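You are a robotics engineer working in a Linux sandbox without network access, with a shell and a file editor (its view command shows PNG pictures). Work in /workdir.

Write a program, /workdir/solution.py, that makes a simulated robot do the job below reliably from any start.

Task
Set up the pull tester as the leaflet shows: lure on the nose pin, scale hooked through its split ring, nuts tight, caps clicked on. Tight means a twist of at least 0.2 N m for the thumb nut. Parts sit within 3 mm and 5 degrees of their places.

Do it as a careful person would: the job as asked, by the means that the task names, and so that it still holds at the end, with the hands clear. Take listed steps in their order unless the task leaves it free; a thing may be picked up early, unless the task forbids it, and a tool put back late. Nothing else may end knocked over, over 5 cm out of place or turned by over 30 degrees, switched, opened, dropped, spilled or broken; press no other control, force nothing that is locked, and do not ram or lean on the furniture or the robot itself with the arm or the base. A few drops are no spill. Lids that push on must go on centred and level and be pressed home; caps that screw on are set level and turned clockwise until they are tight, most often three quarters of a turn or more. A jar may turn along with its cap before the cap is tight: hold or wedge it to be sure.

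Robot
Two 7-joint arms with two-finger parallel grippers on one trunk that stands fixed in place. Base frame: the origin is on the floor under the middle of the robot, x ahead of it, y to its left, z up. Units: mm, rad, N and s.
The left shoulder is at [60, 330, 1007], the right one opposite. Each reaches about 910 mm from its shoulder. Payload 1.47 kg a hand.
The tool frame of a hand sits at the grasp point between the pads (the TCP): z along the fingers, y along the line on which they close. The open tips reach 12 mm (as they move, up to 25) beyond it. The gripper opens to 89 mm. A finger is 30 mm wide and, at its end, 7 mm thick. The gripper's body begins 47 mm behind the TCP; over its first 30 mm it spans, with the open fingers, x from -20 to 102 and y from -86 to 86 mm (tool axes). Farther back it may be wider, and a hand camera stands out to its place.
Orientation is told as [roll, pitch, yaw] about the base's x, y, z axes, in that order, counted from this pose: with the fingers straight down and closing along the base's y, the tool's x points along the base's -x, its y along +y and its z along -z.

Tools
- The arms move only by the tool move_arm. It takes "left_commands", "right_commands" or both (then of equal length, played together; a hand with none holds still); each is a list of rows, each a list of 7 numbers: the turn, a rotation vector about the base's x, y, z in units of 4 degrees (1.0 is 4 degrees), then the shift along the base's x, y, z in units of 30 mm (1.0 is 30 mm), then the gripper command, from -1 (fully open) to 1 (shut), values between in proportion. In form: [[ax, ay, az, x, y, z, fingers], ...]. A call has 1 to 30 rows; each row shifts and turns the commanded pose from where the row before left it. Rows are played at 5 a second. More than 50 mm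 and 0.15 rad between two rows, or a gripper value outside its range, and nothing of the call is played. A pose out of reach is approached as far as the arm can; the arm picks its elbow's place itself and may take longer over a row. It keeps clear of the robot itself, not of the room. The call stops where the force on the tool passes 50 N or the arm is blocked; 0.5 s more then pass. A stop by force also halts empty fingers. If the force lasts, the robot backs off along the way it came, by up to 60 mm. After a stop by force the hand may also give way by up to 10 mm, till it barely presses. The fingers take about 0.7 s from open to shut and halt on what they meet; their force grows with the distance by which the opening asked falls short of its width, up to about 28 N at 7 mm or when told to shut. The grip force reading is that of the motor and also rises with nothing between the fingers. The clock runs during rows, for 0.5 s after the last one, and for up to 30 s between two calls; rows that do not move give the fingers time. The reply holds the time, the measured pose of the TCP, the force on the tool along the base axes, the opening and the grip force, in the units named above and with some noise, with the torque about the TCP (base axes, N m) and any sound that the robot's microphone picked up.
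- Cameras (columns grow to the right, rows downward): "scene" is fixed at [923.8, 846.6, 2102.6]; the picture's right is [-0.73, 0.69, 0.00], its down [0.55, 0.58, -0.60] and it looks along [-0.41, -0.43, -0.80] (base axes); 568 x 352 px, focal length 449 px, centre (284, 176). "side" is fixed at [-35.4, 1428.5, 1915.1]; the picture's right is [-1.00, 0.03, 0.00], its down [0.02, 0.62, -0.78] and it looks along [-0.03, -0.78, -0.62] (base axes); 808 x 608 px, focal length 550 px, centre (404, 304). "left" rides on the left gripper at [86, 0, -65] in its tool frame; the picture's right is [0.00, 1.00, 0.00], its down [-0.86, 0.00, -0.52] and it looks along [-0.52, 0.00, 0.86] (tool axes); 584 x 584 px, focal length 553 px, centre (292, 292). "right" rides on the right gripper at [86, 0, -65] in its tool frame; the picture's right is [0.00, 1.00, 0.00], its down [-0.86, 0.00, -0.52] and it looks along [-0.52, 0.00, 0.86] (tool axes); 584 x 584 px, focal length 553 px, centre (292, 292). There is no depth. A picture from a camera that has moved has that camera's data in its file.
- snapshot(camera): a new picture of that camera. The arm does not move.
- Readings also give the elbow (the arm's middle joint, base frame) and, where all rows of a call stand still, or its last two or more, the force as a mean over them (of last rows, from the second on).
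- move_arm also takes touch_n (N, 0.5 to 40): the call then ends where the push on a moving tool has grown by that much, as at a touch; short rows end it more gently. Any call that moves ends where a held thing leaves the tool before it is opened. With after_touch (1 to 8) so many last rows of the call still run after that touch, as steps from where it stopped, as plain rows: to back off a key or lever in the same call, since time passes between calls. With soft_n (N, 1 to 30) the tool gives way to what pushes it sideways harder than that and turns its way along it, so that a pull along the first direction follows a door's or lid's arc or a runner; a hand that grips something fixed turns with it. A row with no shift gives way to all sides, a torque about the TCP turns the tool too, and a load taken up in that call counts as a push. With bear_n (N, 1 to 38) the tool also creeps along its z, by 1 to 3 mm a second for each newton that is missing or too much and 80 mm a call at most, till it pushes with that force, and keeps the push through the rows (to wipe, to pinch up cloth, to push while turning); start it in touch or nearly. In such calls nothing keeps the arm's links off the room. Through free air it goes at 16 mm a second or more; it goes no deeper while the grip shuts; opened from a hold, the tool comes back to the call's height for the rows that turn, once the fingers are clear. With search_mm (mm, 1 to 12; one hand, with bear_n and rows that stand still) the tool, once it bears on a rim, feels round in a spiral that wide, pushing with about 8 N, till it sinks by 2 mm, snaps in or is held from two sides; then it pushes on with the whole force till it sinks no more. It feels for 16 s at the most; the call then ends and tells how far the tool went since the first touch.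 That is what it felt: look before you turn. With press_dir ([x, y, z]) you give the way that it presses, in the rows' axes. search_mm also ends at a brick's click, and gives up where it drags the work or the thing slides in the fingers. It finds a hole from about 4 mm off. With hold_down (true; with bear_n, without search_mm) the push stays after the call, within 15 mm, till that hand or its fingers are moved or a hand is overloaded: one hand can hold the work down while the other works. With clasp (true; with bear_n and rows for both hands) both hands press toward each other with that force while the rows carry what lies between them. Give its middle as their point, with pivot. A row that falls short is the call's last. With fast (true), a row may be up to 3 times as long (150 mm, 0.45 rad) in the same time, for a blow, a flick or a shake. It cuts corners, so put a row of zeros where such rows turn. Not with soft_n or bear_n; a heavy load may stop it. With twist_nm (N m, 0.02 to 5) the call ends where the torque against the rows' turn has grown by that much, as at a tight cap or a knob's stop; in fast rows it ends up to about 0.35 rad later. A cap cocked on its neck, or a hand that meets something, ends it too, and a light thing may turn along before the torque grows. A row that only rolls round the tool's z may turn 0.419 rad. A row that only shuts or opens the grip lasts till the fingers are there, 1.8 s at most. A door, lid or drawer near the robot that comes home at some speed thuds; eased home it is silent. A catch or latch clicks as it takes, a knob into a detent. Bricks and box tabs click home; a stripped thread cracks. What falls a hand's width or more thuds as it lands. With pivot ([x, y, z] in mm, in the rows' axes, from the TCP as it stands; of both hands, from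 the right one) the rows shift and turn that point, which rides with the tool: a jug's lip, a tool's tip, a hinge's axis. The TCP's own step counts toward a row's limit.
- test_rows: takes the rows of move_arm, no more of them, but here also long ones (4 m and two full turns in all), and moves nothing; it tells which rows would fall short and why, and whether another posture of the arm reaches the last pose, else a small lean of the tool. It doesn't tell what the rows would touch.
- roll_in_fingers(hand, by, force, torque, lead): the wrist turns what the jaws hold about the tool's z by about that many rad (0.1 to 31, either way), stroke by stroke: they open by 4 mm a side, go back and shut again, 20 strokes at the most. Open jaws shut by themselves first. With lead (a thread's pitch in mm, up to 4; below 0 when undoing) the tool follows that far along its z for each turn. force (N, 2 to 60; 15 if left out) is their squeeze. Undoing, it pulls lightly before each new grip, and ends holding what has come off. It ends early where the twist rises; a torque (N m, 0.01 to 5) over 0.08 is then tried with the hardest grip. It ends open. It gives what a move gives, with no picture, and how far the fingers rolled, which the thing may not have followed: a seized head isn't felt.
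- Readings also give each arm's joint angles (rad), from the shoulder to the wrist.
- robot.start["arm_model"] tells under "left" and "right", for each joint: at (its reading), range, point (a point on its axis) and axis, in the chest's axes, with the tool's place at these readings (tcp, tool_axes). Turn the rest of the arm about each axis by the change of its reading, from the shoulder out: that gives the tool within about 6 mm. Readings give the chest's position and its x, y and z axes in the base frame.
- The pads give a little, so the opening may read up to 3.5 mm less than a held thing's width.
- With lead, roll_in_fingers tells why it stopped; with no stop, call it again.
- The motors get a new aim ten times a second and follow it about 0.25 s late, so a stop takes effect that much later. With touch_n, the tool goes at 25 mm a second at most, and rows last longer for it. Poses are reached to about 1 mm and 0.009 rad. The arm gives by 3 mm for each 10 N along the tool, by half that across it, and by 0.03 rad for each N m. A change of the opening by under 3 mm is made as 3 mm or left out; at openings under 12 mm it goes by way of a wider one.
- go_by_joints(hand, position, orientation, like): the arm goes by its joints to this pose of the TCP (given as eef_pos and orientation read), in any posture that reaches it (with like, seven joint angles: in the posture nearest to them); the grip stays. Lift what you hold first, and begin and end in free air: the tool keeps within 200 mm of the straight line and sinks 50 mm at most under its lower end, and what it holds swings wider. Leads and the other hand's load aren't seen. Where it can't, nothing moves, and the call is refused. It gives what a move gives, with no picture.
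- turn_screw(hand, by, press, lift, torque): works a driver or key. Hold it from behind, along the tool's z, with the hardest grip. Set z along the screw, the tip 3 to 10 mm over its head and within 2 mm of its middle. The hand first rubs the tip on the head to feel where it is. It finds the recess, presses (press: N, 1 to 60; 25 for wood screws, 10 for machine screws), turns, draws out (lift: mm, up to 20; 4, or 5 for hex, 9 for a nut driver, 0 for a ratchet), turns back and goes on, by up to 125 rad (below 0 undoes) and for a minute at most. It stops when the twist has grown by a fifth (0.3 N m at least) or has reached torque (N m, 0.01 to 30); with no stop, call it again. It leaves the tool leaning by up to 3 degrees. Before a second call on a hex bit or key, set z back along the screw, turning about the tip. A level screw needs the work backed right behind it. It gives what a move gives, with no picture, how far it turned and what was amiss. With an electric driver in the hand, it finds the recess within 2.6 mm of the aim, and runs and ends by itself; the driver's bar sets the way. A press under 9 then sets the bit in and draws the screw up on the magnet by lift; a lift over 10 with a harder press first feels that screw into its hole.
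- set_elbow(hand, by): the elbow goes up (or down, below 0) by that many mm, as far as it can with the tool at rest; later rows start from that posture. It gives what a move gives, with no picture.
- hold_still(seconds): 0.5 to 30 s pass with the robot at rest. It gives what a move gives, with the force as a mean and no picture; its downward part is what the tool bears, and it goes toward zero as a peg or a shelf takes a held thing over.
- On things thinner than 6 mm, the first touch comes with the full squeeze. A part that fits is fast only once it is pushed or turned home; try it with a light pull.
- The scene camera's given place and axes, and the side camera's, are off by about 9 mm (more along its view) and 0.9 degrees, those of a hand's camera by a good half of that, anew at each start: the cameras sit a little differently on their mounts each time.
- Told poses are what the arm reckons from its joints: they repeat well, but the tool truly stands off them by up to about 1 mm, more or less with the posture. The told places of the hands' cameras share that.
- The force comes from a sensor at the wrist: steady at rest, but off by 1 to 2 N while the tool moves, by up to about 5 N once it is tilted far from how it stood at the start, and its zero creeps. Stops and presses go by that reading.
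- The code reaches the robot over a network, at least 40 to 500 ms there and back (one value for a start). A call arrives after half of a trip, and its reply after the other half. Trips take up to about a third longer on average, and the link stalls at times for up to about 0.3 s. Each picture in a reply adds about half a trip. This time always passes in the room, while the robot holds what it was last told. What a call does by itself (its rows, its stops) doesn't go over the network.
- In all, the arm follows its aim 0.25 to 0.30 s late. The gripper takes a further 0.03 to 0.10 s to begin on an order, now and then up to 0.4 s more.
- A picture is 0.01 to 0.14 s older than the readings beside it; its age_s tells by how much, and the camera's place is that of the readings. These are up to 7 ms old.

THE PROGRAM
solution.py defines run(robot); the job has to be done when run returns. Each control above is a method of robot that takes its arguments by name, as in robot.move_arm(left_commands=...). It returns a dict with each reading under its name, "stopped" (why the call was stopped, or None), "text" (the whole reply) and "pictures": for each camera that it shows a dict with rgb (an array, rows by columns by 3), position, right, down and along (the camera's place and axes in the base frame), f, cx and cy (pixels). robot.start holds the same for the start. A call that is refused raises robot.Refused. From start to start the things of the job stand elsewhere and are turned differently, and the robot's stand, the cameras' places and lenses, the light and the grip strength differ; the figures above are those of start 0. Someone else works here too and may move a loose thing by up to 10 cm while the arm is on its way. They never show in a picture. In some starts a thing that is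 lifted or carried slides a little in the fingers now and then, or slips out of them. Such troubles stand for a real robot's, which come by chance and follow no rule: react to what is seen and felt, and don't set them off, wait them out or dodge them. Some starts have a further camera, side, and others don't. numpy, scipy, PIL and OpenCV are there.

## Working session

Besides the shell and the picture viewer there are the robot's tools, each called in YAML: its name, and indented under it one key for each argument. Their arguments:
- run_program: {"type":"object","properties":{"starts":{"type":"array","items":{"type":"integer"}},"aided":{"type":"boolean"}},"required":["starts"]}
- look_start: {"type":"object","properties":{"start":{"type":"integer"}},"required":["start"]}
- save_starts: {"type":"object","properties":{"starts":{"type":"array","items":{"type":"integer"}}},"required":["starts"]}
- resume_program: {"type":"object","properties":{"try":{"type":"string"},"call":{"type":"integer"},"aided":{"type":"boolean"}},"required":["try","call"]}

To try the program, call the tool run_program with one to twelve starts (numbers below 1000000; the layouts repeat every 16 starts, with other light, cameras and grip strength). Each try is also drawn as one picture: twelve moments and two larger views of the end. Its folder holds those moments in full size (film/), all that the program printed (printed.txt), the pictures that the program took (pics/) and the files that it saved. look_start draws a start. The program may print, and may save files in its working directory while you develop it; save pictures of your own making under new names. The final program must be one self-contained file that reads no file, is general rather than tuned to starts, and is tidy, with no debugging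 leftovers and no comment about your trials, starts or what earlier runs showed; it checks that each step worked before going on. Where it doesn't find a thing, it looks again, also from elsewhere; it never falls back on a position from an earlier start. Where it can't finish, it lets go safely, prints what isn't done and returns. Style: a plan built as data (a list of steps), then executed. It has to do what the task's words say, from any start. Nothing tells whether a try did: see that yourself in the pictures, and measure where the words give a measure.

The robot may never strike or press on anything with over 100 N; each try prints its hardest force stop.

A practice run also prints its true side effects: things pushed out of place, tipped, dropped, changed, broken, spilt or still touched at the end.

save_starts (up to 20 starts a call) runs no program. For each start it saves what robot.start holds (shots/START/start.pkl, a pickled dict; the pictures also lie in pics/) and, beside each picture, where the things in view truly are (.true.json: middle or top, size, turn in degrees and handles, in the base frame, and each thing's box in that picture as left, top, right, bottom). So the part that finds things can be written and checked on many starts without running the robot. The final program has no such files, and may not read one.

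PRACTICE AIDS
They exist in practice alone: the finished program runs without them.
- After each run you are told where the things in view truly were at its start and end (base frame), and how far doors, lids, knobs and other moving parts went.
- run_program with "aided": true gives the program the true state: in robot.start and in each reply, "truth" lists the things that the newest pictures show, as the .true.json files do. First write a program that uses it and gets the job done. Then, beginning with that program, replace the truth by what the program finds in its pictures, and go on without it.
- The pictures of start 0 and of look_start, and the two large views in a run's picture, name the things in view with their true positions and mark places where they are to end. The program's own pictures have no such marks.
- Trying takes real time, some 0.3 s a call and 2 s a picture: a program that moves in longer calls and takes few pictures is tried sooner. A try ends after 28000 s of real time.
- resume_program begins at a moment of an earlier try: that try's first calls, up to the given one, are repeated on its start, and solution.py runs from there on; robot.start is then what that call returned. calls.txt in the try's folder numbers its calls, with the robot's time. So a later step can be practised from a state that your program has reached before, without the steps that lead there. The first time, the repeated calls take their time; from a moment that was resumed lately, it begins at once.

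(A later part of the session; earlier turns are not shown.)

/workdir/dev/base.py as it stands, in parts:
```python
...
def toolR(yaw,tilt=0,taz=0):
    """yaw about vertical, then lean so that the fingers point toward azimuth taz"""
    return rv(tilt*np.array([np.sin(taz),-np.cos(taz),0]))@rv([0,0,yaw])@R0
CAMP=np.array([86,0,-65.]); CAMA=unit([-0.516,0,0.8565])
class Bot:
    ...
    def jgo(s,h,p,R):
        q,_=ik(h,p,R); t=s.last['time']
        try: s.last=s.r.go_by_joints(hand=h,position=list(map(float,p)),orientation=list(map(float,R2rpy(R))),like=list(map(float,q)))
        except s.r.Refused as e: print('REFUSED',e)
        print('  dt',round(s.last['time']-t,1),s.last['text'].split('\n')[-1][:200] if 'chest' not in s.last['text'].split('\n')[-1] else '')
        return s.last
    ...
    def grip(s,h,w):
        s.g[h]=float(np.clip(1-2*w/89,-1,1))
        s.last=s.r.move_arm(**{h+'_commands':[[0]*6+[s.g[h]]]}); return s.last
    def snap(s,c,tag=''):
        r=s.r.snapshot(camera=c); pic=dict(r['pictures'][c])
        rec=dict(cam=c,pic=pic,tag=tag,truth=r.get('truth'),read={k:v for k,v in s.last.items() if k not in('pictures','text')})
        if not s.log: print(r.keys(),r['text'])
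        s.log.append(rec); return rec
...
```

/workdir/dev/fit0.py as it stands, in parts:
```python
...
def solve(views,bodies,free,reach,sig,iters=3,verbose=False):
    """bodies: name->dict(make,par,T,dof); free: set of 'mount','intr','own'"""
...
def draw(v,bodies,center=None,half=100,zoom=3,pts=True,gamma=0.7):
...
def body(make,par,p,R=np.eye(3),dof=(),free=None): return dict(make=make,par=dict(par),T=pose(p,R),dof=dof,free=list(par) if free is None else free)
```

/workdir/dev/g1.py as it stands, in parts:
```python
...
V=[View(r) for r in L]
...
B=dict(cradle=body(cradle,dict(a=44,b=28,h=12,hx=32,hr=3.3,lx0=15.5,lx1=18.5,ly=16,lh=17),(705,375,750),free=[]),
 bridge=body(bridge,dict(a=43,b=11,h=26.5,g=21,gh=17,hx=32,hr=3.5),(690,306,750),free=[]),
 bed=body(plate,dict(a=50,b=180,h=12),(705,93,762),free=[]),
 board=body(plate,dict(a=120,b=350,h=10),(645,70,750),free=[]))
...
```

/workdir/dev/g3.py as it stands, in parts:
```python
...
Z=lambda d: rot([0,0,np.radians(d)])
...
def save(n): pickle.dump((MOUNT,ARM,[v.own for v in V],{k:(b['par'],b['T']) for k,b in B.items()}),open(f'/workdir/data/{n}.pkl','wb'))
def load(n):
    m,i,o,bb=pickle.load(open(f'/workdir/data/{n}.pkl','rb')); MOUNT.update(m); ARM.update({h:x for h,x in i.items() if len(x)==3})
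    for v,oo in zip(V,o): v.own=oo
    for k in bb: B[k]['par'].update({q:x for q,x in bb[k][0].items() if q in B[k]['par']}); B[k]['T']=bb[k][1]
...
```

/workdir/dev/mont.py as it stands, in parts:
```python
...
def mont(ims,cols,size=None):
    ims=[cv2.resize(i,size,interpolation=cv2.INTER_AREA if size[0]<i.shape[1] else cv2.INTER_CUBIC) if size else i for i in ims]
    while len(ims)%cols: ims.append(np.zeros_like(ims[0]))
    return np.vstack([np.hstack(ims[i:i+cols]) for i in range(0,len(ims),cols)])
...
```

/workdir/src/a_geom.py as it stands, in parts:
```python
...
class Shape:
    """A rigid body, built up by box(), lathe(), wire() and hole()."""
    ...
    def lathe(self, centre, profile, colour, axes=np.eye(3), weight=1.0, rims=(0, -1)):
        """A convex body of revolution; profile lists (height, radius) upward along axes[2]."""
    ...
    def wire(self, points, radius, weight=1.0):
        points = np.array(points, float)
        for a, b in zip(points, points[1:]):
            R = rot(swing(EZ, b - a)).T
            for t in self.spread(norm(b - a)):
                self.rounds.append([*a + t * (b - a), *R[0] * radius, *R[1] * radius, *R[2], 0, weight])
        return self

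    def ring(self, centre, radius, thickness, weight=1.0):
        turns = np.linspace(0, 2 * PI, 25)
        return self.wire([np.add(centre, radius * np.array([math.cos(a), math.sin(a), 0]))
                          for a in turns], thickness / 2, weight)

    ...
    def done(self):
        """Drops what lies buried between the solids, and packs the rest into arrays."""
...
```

View /workdir/pics/m.png

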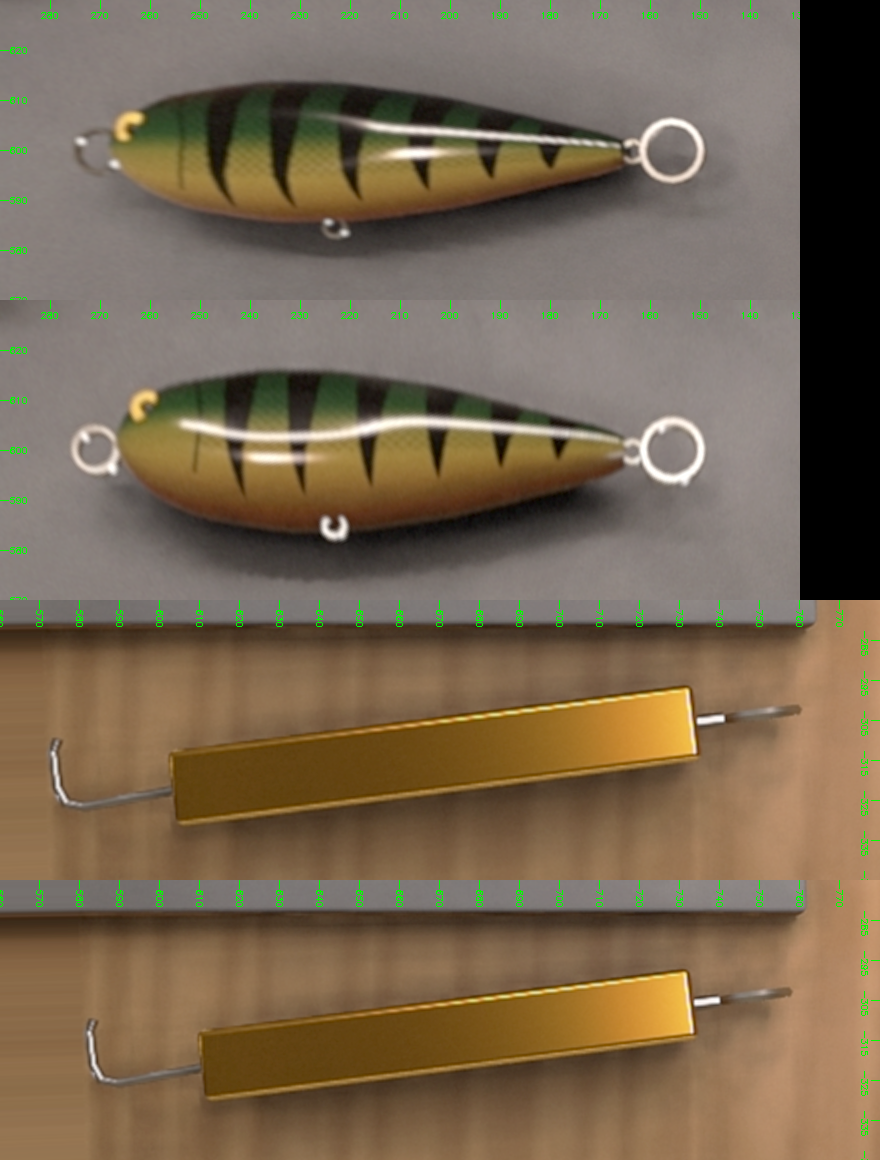

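```bash
cd /workdir/dev; cat > g7.py <<'E'
from g3 import *
def lure(k,ny,nR,nt,ty,tR,tt,**r):
    ys=[-47,-38,-26,-12,2,16,26,36,44,50,53,54.5]
    s=Shape().lathe((0,0,0),[(y,r['r%d'%i]) for i,y in enumerate(ys)],'lure',axes=[EZ*k,EX,EY],rims=())
    return s.ring((0,ny,0),nR,nt).ring((0,ty,0),tR,tt).done()
def scale(a,b,h,bev,ry,rR,rt,rz,hz,hr,y1,y2,z2,y3,z3,y4,z4):
    s=Shape().box((-a,a),(-b,b),(0,h),'brass').ring((0,ry,rz),rR,rt).wire([(0,-b,rz),(0,ry+rR+1,rz)],rt/2)
    return s.wire([(0,b,hz),(0,y1,hz),(0,y2,z2),(0,y3,z3),(0,y4,z4)],hr).done()
load('g4')
B['lure']=body(lure,dict(k=.64,ny=59,nR=4.2,nt=1,ty=-56.5,tR=5.8,tt=1.3,**{'r%d'%i:x for i,x in enumerate([1.5,4.2,7.3,10.3,12.6,13.9,13.7,12,9.3,5.8,3,0.8])}),(600,212,759),free=[])
# scale: y toward hook, z out of the printed face
R=np.stack([[0,0,1.],-Z(7)[:,0],-Z(7)[:,1]],1); R[:,0]=np.cross(R[:,1],R[:,2])
B['scale']=body(scale,dict(a=14,b=62,h=17,bev=0,ry=-80,rR=8.3,rt=2.4,rz=8.5,hz=8.5,hr=1,y1=95,y2=98.5,z2=6,y3=99.5,z3=-5,y4=98,z4=-9),np.array([671.5,-308.8,754])-R[:,2]*8.5,R,dof=(),free=[])
if __name__=='__main__':
    for k in B: B[k]['free']=[]; B[k]['use']=k in('lure','scale','lever','board','bed','bridge','nut')
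    B['scale']['dof']=(1,2,3)
    solve(V,B,{'mount','own'},10,3,4); solve(V,B,{'mount','own'},6,2,4)
    B['lure']['free']=list(B['lure']['par']); B['scale']['free']=[q for q in B['scale']['par'] if q not in('bev','a')]; B['scale']['dof']=(0,1,2,3)
    B['bed']['par'].update(qr=2.5,qy=-118,qx=-38,qh=11); B['bed']['free']=['qr','qx','qy','qh','pr','ph','px','py']
    B['lever']['par'].update(bev=2.5,gb=11,gh=14.5); B['lever']['free']=[q for q in B['lever']['par'] if q not in('z0','x0','h2','bev')]; B['lever']['par']['h2']=42
    for reach,sig in[(6,2),(6,2),(6,1.5),(4,1),(4,1),(4,1),(4,.8),(4,.8),(3,.7)]: solve(V,B,{'mount','own'},reach,sig,2,reach==3)
    save('g7')
    cv2.imwrite('/workdir/pics/m.png',mont([draw(V[i],B,c,150,1.8) for i,c in[(12,(600,212,759)),(15,(600,212,759)),(43,(620,-309,754)),(44,(720,-309,754)),(47,(640,-309,754)),(41,(660,-176,765))]],3))
E
OMP_NUM_THREADS=1 python3 g7.py
```

```text
arm {'left': array([ 0.42, -0.31, -0.13]), 'right': array([ 1.63, -1.67,  0.78])} mount {'left': array([-6.  ,  3.5 ,  9.75, -2.77, -2.38, -3.03]), 'right': array([ 2.24, -6.03, -5.26,  1.17,  4.69,  6.2 ])} intr {'left': array([-0.  ,  0.  ,  0.  ,  0.  ,  0.16]), 'right': array([-0.  , -0.  , -0.  , -0.  , -0.02])}
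bridge [690. 306. 750.] [-0.  0. -0.] rms 0.33 sup 0.56 
bed [705.  93. 762.] [ 0. -0.  0.] rms 0.47 sup 0.28 qr=2.33 qx=-37.65 qy=-116.48 qh=11.48 pr=3.85 ph=22.67 px=30.17 py=-129.84
board [645.  70. 750.] [-0.  0. -0.] rms 0.52 sup 0.19 
nut [620.89 347.17 750.  ] [-0. -0.  0.] rms 0.44 sup 0.62 
lever [ 660.21 -120.34  750.  ] [-0. -0. 90.] rms 0.43 sup 0.47 x1=-84.79 x2=-124.67 b=9.85 h=11.53 gb=10.56 gh=15.29 hr=4.47 px=-30.00 r1=7.45 h1=23.92 r2=3.35
lure [600. 212. 759.] [0. 0. 0.] rms 0.55 sup 0.51 k=0.73 ny=58.53 nR=4.14 nt=1.06 ty=-56.24 tR=5.78 tt=1.18 r0=2.64 r1=5.00 r2=7.62 r3=10.77 r4=12.80 r5=13.82 r6=13.39 r7=11.90 r8=9.86 r9=6.18 r10=2.75 r11=-0.25
scale [ 670.58 -305.6   753.99] [ 74.59 -65.7   74.59] rms 0.49 sup 0.47 b=62.08 h=16.00 ry=-79.89 rR=8.46 rt=2.51 rz=8.03 hz=8.48 hr=0.27 y1=93.98 y2=97.37 z2=5.03 y3=97.75 z3=-4.35 y4=96.97 z4=-8.70
```

View /workdir/pics/m.png

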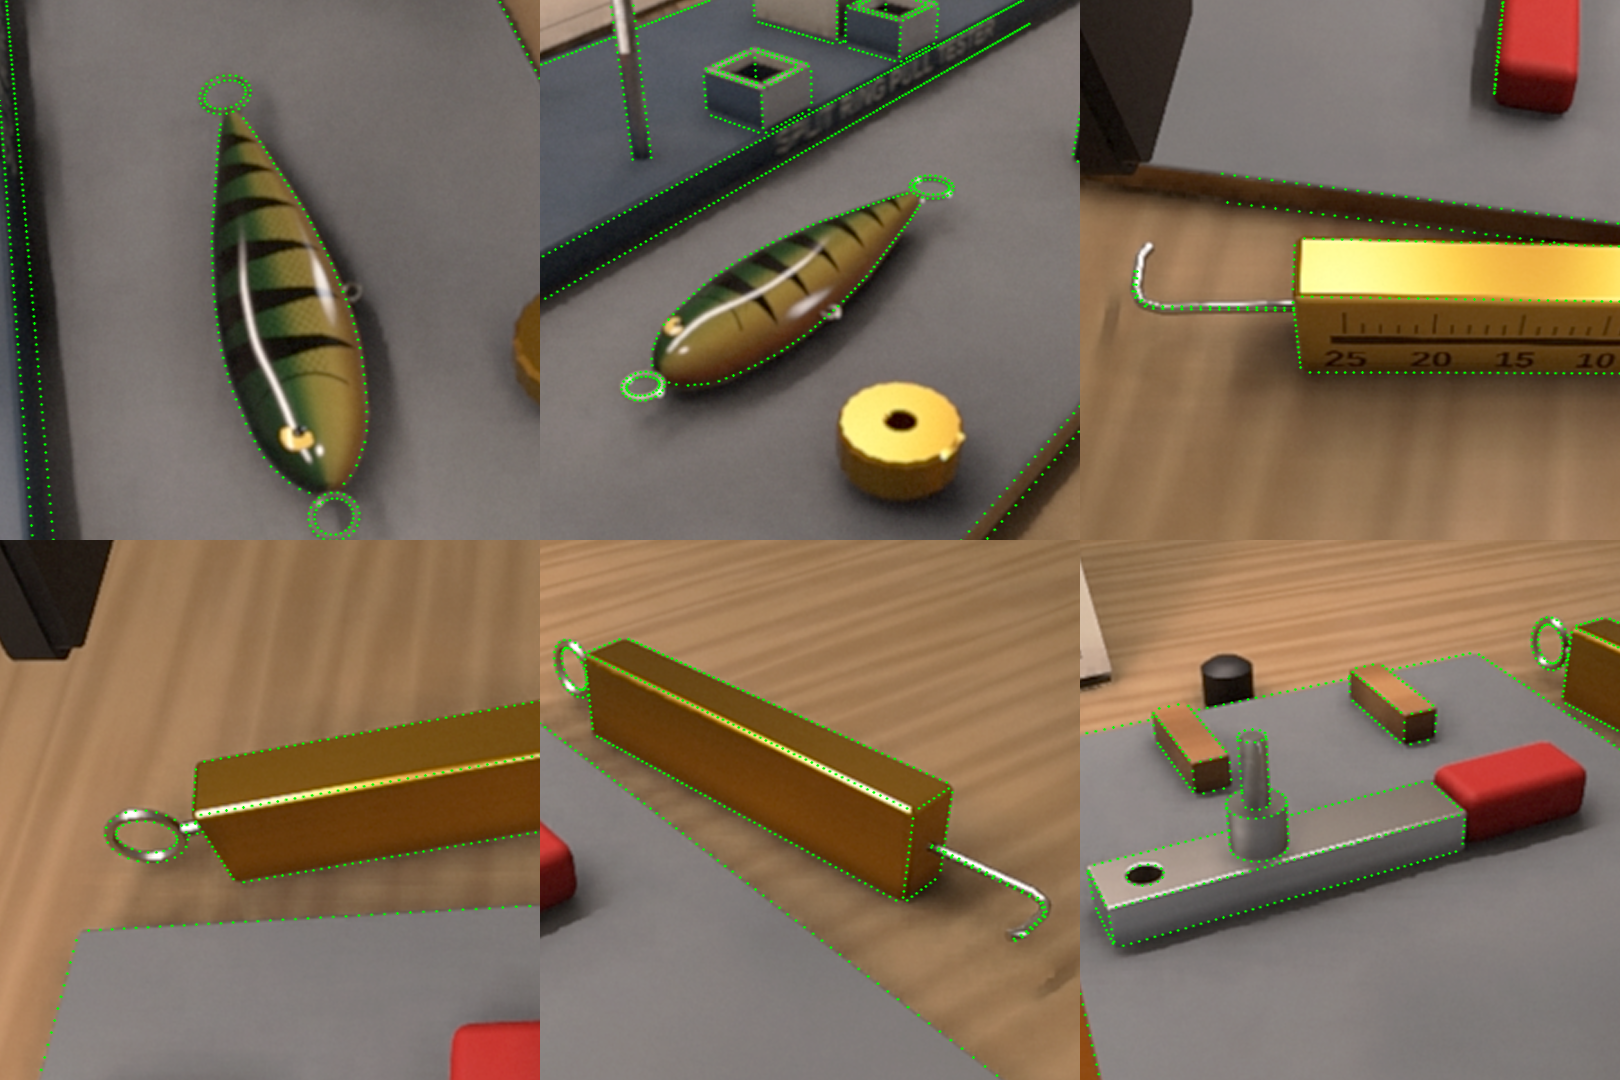

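```bash
cd /workdir; cat dev/base.py > solution.py; cat >> solution.py <<'E'
def run(robot):
    t0=time.time()
    b=Bot(robot); pi=np.pi
    b.jgo('right',[420,-300,1080],toolR(pi))
    b.jgo('left',[560,200,900],toolR(pi))
    for i in range(4):
        b.last=robot.hold_still(seconds=0.5); print(b.last['left_eef_pos'],b.last['left_orientation'],b.last['left_contact_force'],b.last['left_gripper_width'],b.last['time'])
    for w in (89,60,30,16,0):
        b.grip('left',w); r=b.snap('left','w%d'%w); print(w,b.last['left_eef_pos'],r['pic']['position'],b.last['left_gripper_width'],b.last['left_finger_force'],b.last['time'])
    for i in range(6):
        b.last=robot.move_arm(left_commands=[[0,0,0,0.3/30,0,0,1]]); print(b.last['left_eef_pos'],b.last['left_orientation'],b.last['time'])
    for i in range(4):
        b.last=robot.move_arm(left_commands=[[0,0,0,0,0,0,1]]); print(b.last['left_eef_pos'],b.last['left_orientation'],b.last['time'])
    print('real',time.time()-t0)
    # right looks at left
    b.jgo('left',[560,120,950],toolR(pi))
    Rr=toolR(pi/2+0.0,0.9,pi/2)
    p=np.array([560,120,1010.])-330*(Rr@CAMA)-Rr@CAMP
    b.jgo('right',p,Rr); print(b.last['right_eef_pos'],p)
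    b.snap('right','side0')
    b.jgo('left',[560,120,950],toolR(pi/2)); b.snap('right','front0')
    b.grip('left',89); b.snap('right','front89')
    b.jgo('left',[560,120,950],toolR(3*pi/2)); b.snap('right','back89')
    b.grip('left',30); b.snap('right','back30')
    print('real',time.time()-t0,b.last['time'],time.strftime('%X'))
    b.save()
E
```

```text
(no output)
```

run_program:
  starts: [5,21,8,7]
  aided: true

```text
start 5: the program ran to its end; ended at 52 s after 37 calls; force stops 0; side effects: none; picture: runs/007_start5/film.png
truly, at the start (base frame, mm): lure cradle middle [705.0, 375.0, 758.0], turned -90.0 degrees; striped pike lure middle [600.0, 212.0, 759.0], turned -90.0 degrees; clamp bridge middle [690.0, 306.0, 763.0], turned -90.0 degrees; pull lever middle [660.0, -176.0, 771.0], turned 0.0 degrees; brass spring scale middle [667.0, -309.0, 754.0], turned 7.0 degrees; grooved guard post middle [575.0, 90.0, 780.0], turned -90.0 degrees; grooved guard post middle [499.0, 28.0, 770.0], turned -18.0 degrees; amber guard middle [570.0, -55.0, 781.0], turned -90.0 degrees; thumb nut middle [621.0, 347.0, 757.0], turned -103.0 degrees; thumb nut middle [546.0, 250.0, 757.0], turned -123.0 degrees; pivot cap middle [787.0, -188.0, 748.0], turned -96.0 degrees; peg cap middle [489.0, -91.0, 748.0], turned -130.0 degrees
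truly, at the end (base frame, mm): lure cradle middle [705.0, 375.0, 758.0], turned -90.0 degrees; striped pike lure middle [600.0, 212.0, 759.0], turned -90.0 degrees; clamp bridge middle [690.0, 306.0, 763.0], turned -90.0 degrees; pull lever middle [660.0, -176.0, 771.0], turned 0.0 degrees; brass spring scale middle [667.0, -309.0, 754.0], turned 7.0 degrees; grooved guard post middle [575.0, 90.0, 780.0], turned -90.0 degrees; grooved guard post middle [499.0, 28.0, 770.0], turned -18.0 degrees; amber guard middle [570.0, -55.0, 781.0], turned -90.0 degrees; thumb nut middle [621.0, 347.0, 757.0], turned -103.0 degrees; thumb nut middle [546.0, 250.0, 757.0], turned -123.0 degrees; tester board middle [645.0, 70.0, 751.0], turned -90.0 degrees; pull tester bed middle [705.0, 93.0, 782.0], turned -90.0 degrees; pull tester leaflet middle [905.0, 61.0, 873.0], turned -87.0 degrees
  dt 3.8 
  dt 4.0 
[559.6, 200.2, 900.0] [0.0, -0.004, -3.138] [0.1, 0.3, -0.4] 88.8 9.2
[559.6, 200.1, 899.9] [0.0, -0.004, -3.138] [0.3, 0.2, -0.5] 88.8 10.6
[559.6, 200.1, 899.9] [0.0, -0.004, -3.138] [0.1, 0.2, -0.4] 88.8 12.0
[559.6, 200.1, 899.9] [0.0, -0.004, -3.138] [0.3, 0.2, -0.6] 88.8 13.3
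dict_keys(['stopped', 'text', 'taken', 'truth', 'pictures']) taken
89 [559.6, 200.2, 899.9] [645.8 200.3 964.8] 88.8 0.0 14.4
60 [559.6, 200.1, 899.9] [645.8 200.3 964.8] 59.9 0.1 16.3
30 [559.6, 200.2, 899.9] [645.8 200.3 964.8] 30.0 0.1 18.4
16 [559.6, 200.1, 899.9] [645.8 200.3 964.8] 16.0 0.1 20.2
0 [559.6, 200.1, 899.9] [645.8 200.3 964.8] 0.0 22.5 22.1
[559.6, 200.1, 899.9] [0.0, -0.004, -3.138] 23.8
[561.3, 200.0, 900.0] [0.0, -0.004, -3.138] 24.9
[561.2, 200.0, 899.9] [0.0, -0.004, -3.138] 26.0
[561.2, 200.0, 899.9] [0.0, -0.004, -3.138] 27.1
[561.2, 200.0, 899.9] [0.0, -0.004, -3.138] 28.2
[561.9, 200.7, 899.8] [0.0, -0.004, -3.138] 29.3
[561.9, 200.6, 899.7] [0.0, -0.004, -3.138] 30.4
[561.9, 200.6, 899.7] [0.0, -0.004, -3.138] 31.5
[561.9, 200.6, 899.7] [0.0, -0.004, -3.138] 32.7
[561.9, 200.6, 899.7] [0.0, -0.004, -3.138] 33.8
real 34.54460954666138
  dt 1.4 
  dt 2.7 
[560.0, -103.0, 1079.4] [ 560.         -102.90130638 1079.27472024]
  dt 3.4 
  dt 5.3 
real 57.74732780456543 51.1 07:44:09

start 21: the program ran to its end; ended at 38 s after 37 calls; force stops 0; side effects: none; picture: runs/007_start21/film.png
truly, at the start (base frame, mm): lure cradle middle [705.0, 375.0, 758.0], turned -90.0 degrees; striped pike lure middle [600.0, 212.0, 759.0], turned -90.0 degrees; clamp bridge middle [690.0, 306.0, 763.0], turned -90.0 degrees; pull lever middle [660.0, -176.0, 771.0], turned 0.0 degrees; brass spring scale middle [667.0, -309.0, 754.0], turned 7.0 degrees; grooved guard post middle [575.0, 90.0, 780.0], turned -90.0 degrees; grooved guard post middle [499.0, 28.0, 770.0], turned -18.0 degrees; amber guard middle [570.0, -55.0, 781.0], turned -90.0 degrees; thumb nut middle [621.0, 347.0, 757.0], turned -103.0 degrees; thumb nut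 middle [546.0, 250.0, 757.0], turned -123.0 degrees; pivot cap middle [787.0, -188.0, 748.0], turned -96.0 degrees; peg cap middle [489.0, -91.0, 748.0], turned -130.0 degrees; tester board middle [645.0, 70.0, 751.0], turned -90.0 degrees
truly, at the end (base frame, mm): lure cradle middle [705.0, 375.0, 758.0], turned -90.0 degrees; striped pike lure middle [600.0, 212.0, 759.0], turned -90.0 degrees; clamp bridge middle [690.0, 306.0, 763.0], turned -90.0 degrees; pull lever middle [660.0, -176.0, 771.0], turned 0.0 degrees; brass spring scale middle [667.0, -309.0, 754.0], turned 7.0 degrees; grooved guard post middle [575.0, 90.0, 780.0], turned -90.0 degrees; grooved guard post middle [499.0, 28.0, 770.0], turned -18.0 degrees; amber guard middle [570.0, -55.0, 781.0], turned -90.0 degrees; thumb nut middle [621.0, 347.0, 757.0], turned -103.0 degrees; thumb nut middle [546.0, 250.0, 757.0], turned -123.0 degrees; pivot cap middle [787.0, -188.0, 748.0], turned -96.0 degrees; peg cap middle [489.0, -91.0, 748.0], turned -130.0 degrees; tester board middle [645.0, 70.0, 751.0], turned -90.0 degrees; pull tester bed middle [705.0, 93.0, 782.0], turned -90.0 degrees; pull tester leaflet middle [905.0, 62.0, 873.0], turned -87.0 degrees
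  dt 3.7 
  dt 3.8 
[560.1, 200.1, 900.2] [-0.003, 0.004, 3.14] [0.1, -0.1, 0.2] 88.8 8.6
[560.1, 200.1, 900.2] [-0.003, 0.004, 3.14] [0.0, 0.1, 0.4] 88.8 9.7
[560.1, 200.1, 900.2] [-0.003, 0.004, 3.14] [0.3, -0.1, 0.2] 88.8 10.7
[560.1, 200.1, 900.2] [-0.003, 0.004, 3.14] [0.0, -0.1, 0.3] 88.8 11.8
dict_keys(['stopped', 'text', 'taken', 'truth', 'pictures']) taken
89 [560.1, 200.1, 900.2] [646.6 199.7 965.7] 88.8 0.1 12.6
60 [560.1, 200.1, 900.2] [646.6 199.7 965.7] 60.0 0.0 13.8
30 [560.1, 200.1, 900.2] [646.6 199.7 965.7] 30.0 0.1 15.1
16 [560.1, 200.1, 900.2] [646.6 199.7 965.7] 16.1 0.0 16.2
0 [560.1, 200.1, 900.2] [646.6 199.7 965.7] 0.0 21.8 17.3
[560.1, 200.1, 900.2] [-0.003, 0.004, 3.14] 18.2
[560.1, 200.1, 900.2] [-0.003, 0.004, 3.14] 19.0
[560.1, 200.1, 900.2] [-0.003, 0.004, 3.14] 19.8
[561.2, 200.4, 900.0] [-0.003, 0.004, 3.14] 20.6
[561.2, 200.4, 900.0] [-0.003, 0.004, 3.14] 21.4
[561.2, 200.4, 900.1] [-0.003, 0.004, 3.14] 22.1
[561.2, 200.4, 900.1] [-0.003, 0.004, 3.14] 22.9
[561.2, 200.4, 900.1] [-0.003, 0.004, 3.14] 23.7
[561.2, 200.4, 900.1] [-0.003, 0.004, 3.14] 24.5
[561.2, 200.4, 900.0] [-0.003, 0.004, 3.14] 25.3
real 29.647971153259277
  dt 1.0 
  dt 2.2 
[560.2, -102.8, 1079.6] [ 560.         -102.90130638 1079.27472024]
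  dt 2.6 
  dt 4.4 
real 49.03930044174194 38.3 07:44:00

start 8: the program ran to its end; ended at 45 s after 37 calls; force stops 0; side effects: none; picture: runs/007_start8/film.png
truly, at the start (base frame, mm): lure cradle middle [705.0, 325.0, 758.0], turned -90.0 degrees; striped pike lure middle [620.0, 143.0, 759.0], turned -95.0 degrees; clamp bridge middle [648.0, 462.0, 753.0], turned -95.0 degrees; pull lever middle [660.0, -227.0, 771.0], turned 0.0 degrees; brass spring scale middle [730.0, -236.0, 766.0], turned -90.0 degrees; grooved guard post middle [575.0, 40.0, 780.0], turned -90.0 degrees; grooved guard post middle [671.0, -329.0, 780.0], turned -172.0 degrees; amber guard middle [570.0, -105.0, 781.0], turned -90.0 degrees; thumb nut middle [493.0, 78.0, 747.0], turned 56.0 degrees; thumb nut middle [572.0, 337.0, 757.0], turned -61.0 degrees; pivot cap middle [793.0, -299.0, 748.0], turned 82.0 degrees; peg cap middle [514.0, 35.0, 748.0], turned 136.0 degrees; tester board middle [645.0, 20.0, 751.0], turned -90.0 degrees; pull tester bed middle [705.0, 43.0, 782.0], turned -90.0 degrees
truly, at the end (base frame, mm): lure cradle middle [705.0, 325.0, 758.0], turned -90.0 degrees; striped pike lure middle [620.0, 143.0, 759.0], turned -95.0 degrees; clamp bridge middle [648.0, 462.0, 753.0], turned -95.0 degrees; pull lever middle [660.0, -227.0, 771.0], turned 0.0 degrees; brass spring scale middle [730.0, -236.0, 766.0], turned -90.0 degrees; grooved guard post middle [575.0, 40.0, 780.0], turned -90.0 degrees; grooved guard post middle [671.0, -329.0, 780.0], turned -172.0 degrees; thumb nut middle [493.0, 78.0, 747.0], turned 56.0 degrees; thumb nut middle [572.0, 337.0, 757.0], turned -61.0 degrees; pivot cap middle [793.0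, -299.0, 748.0], turned 82.0 degrees; peg cap middle [514.0, 35.0, 748.0], turned 136.0 degrees; tester board middle [645.0, 20.0, 751.0], turned -90.0 degrees; pull tester bed middle [705.0, 43.0, 782.0], turned -90.0 degrees; pull tester leaflet middle [906.0, -7.0, 873.0], turned -91.0 degrees
  dt 3.9 
  dt 4.2 
[559.6, 200.4, 899.9] [-0.003, -0.002, 3.136] [0.1, 0.3, -0.1] 88.8 9.3
[559.6, 200.5, 899.9] [-0.003, -0.002, 3.136] [0.1, 0.3, 0.0] 88.8 10.5
[559.6, 200.4, 899.8] [-0.003, -0.002, 3.136] [0.1, 0.2, 0.0] 88.8 11.8
[559.6, 200.5, 899.9] [-0.003, -0.002, 3.136] [0.0, 0.3, 0.0] 88.8 13.0
dict_keys(['stopped', 'text', 'taken', 'truth', 'pictures']) taken
89 [559.6, 200.5, 899.9] [647.4 199.4 963.9] 88.8 0.0 13.9
60 [560.6, 199.8, 900.0] [648.5 199.5 964.2] 60.0 0.2 15.6
30 [560.6, 199.8, 900.0] [648.5 199.5 964.2] 30.0 0.2 17.2
16 [560.2, 199.9, 900.0] [648.2 199.6 964.1] 15.9 0.0 18.7
0 [560.2, 199.9, 899.9] [648.1 199.6 964. ] 0.0 22.9 20.2
[560.1, 199.9, 899.9] [-0.004, -0.002, -3.138] 21.5
[560.1, 199.9, 899.9] [-0.004, -0.002, -3.138] 22.5
[561.0, 199.3, 900.0] [-0.004, -0.002, -3.138] 23.4
[561.0, 199.4, 899.9] [-0.004, -0.002, -3.138] 24.3
[561.6, 200.6, 900.1] [-0.004, -0.002, -3.138] 25.3
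[561.5, 200.5, 900.0] [-0.004, -0.002, -3.138] 26.2
[561.5, 200.5, 900.0] [-0.004, -0.002, -3.138] 27.1
[561.5, 200.5, 900.0] [-0.004, -0.002, -3.138] 28.0
[561.5, 200.5, 900.0] [-0.004, -0.002, -3.138] 29.0
[561.5, 200.5, 900.0] [-0.004, -0.002, -3.138] 29.9
real 30.58722972869873
  dt 1.2 
  dt 2.3 
[560.0, -102.3, 1079.1] [ 560.         -102.90130638 1079.27472024]
  dt 3.1 
  dt 4.8 
real 52.96161675453186 45.0 07:44:05

start 7: the program ran to its end; ended at 46 s after 37 calls; force stops 0; side effects: none; picture: runs/007_start7/film.png
truly, at the start (base frame, mm): lure cradle middle [705.0, 325.0, 758.0], turned -90.0 degrees; striped pike lure middle [543.0, 291.0, 759.0], turned -154.0 degrees; clamp bridge middle [586.0, 185.0, 763.0], turned 121.0 degrees; pull lever middle [485.0, -296.0, 763.0], turned 30.0 degrees; brass spring scale middle [684.0, -336.0, 754.0], turned 98.0 degrees; grooved guard post middle [575.0, 40.0, 780.0], turned -90.0 degrees; grooved guard post middle [571.0, -197.0, 780.0], turned -31.0 degrees; amber guard middle [570.0, -105.0, 781.0], turned -90.0 degrees; thumb nut middle [509.0, 118.0, 747.0], turned -133.0 degrees; thumb nut middle [631.0, 383.0, 747.0], turned 99.0 degrees; pivot cap middle [478.0, -117.0, 748.0], turned -86.0 degrees; peg cap middle [471.0, -196.0, 748.0], turned -16.0 degrees; tester board middle [645.0, 20.0, 751.0], turned -90.0 degrees; pull tester bed middle [705.0, 43.0, 782.0], turned -90.0 degrees
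truly, at the end (base frame, mm): lure cradle middle [705.0, 325.0, 758.0], turned -90.0 degrees; striped pike lure middle [543.0, 291.0, 759.0], turned -154.0 degrees; clamp bridge middle [586.0, 185.0, 763.0], turned 121.0 degrees; pull lever middle [485.0, -296.0, 763.0], turned 30.0 degrees; brass spring scale middle [684.0, -336.0, 754.0], turned 98.0 degrees; grooved guard post middle [575.0, 40.0, 780.0], turned -90.0 degrees; thumb nut middle [509.0, 118.0, 747.0], turned -133.0 degrees; thumb nut middle [631.0, 383.0, 747.0], turned 99.0 degrees; tester board middle [645.0, 20.0, 751.0], turned -90.0 degrees; pull tester bed middle [705.0, 43.0, 782.0], turned -90.0 degrees; pull tester leaflet middle [886.0, 32.0, 873.0], turned -92.0 degrees
  dt 3.8 
  dt 4.2 
[559.9, 200.2, 900.4] [-0.002, -0.002, 3.141] [0.0, 0.1, -0.2] 88.9 9.3
[559.9, 200.2, 900.3] [-0.002, -0.002, 3.141] [0.0, 0.0, -0.2] 88.9 10.5
[559.9, 200.2, 900.3] [-0.002, -0.002, 3.141] [0.0, 0.1, -0.3] 88.9 11.7
[559.9, 200.2, 900.3] [-0.002, -0.002, 3.141] [0.1, 0.0, -0.2] 88.9 12.9
dict_keys(['stopped', 'text', 'taken', 'truth', 'pictures']) taken
89 [559.9, 200.2, 900.3] [646.1 199.7 965.2] 88.9 0.1 13.9
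60 [559.9, 200.2, 900.3] [646.1 199.7 965.2] 60.0 0.1 15.6
30 [559.9, 200.2, 900.3] [646.1 199.7 965.2] 30.0 0.1 17.1
16 [559.9, 200.2, 900.3] [646.1 199.7 965.2] 16.0 0.1 18.6
0 [559.9, 200.2, 900.3] [646.1 199.7 965.2] 0.0 22.3 20.1
[559.9, 200.2, 900.3] [-0.002, -0.002, 3.141] 21.5
[560.8, 199.5, 900.6] [-0.002, -0.002, 3.141] 22.4
[560.8, 199.5, 900.5] [-0.002, -0.002, 3.141] 23.4
[560.8, 199.5, 900.5] [-0.002, -0.002, 3.141] 24.4
[561.0, 200.6, 900.5] [-0.002, -0.002, 3.141] 25.4
[562.3, 200.0, 900.4] [-0.002, -0.002, 3.141] 26.3
[562.3, 200.1, 900.4] [-0.002, -0.002, 3.141] 27.3
[562.3, 200.1, 900.4] [-0.002, -0.002, 3.141] 28.2
[562.3, 200.1, 900.4] [-0.002, -0.002, 3.141] 29.2
[562.3, 200.1, 900.4] [-0.002, -0.002, 3.141] 30.2
real 30.487189292907715
  dt 1.2 
  dt 2.4 
[559.6, -102.7, 1079.3] [ 560.         -102.90130638 1079.27472024]
  dt 3.0 
  dt 4.8 
real 51.50749945640564 45.6 07:44:03
```

```bash
cd /workdir; ls runs; tail -n1 runs/*/printed.txt | tail -n 12
```

```text
002_start1
003_start1
004_start1
005_start5
006_start5
007_start21
007_start5
007_start7
007_start8

==> runs/007_start21/printed.txt <==
real 49.03930044174194 38.3 07:44:00

==> runs/007_start5/printed.txt <==
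real 57.74732780456543 51.1 07:44:09

==> runs/007_start7/printed.txt <==
real 51.50749945640564 45.6 07:44:03

==> runs/007_start8/printed.txt <==
real 52.96161675453186 45.0 07:44:05
```

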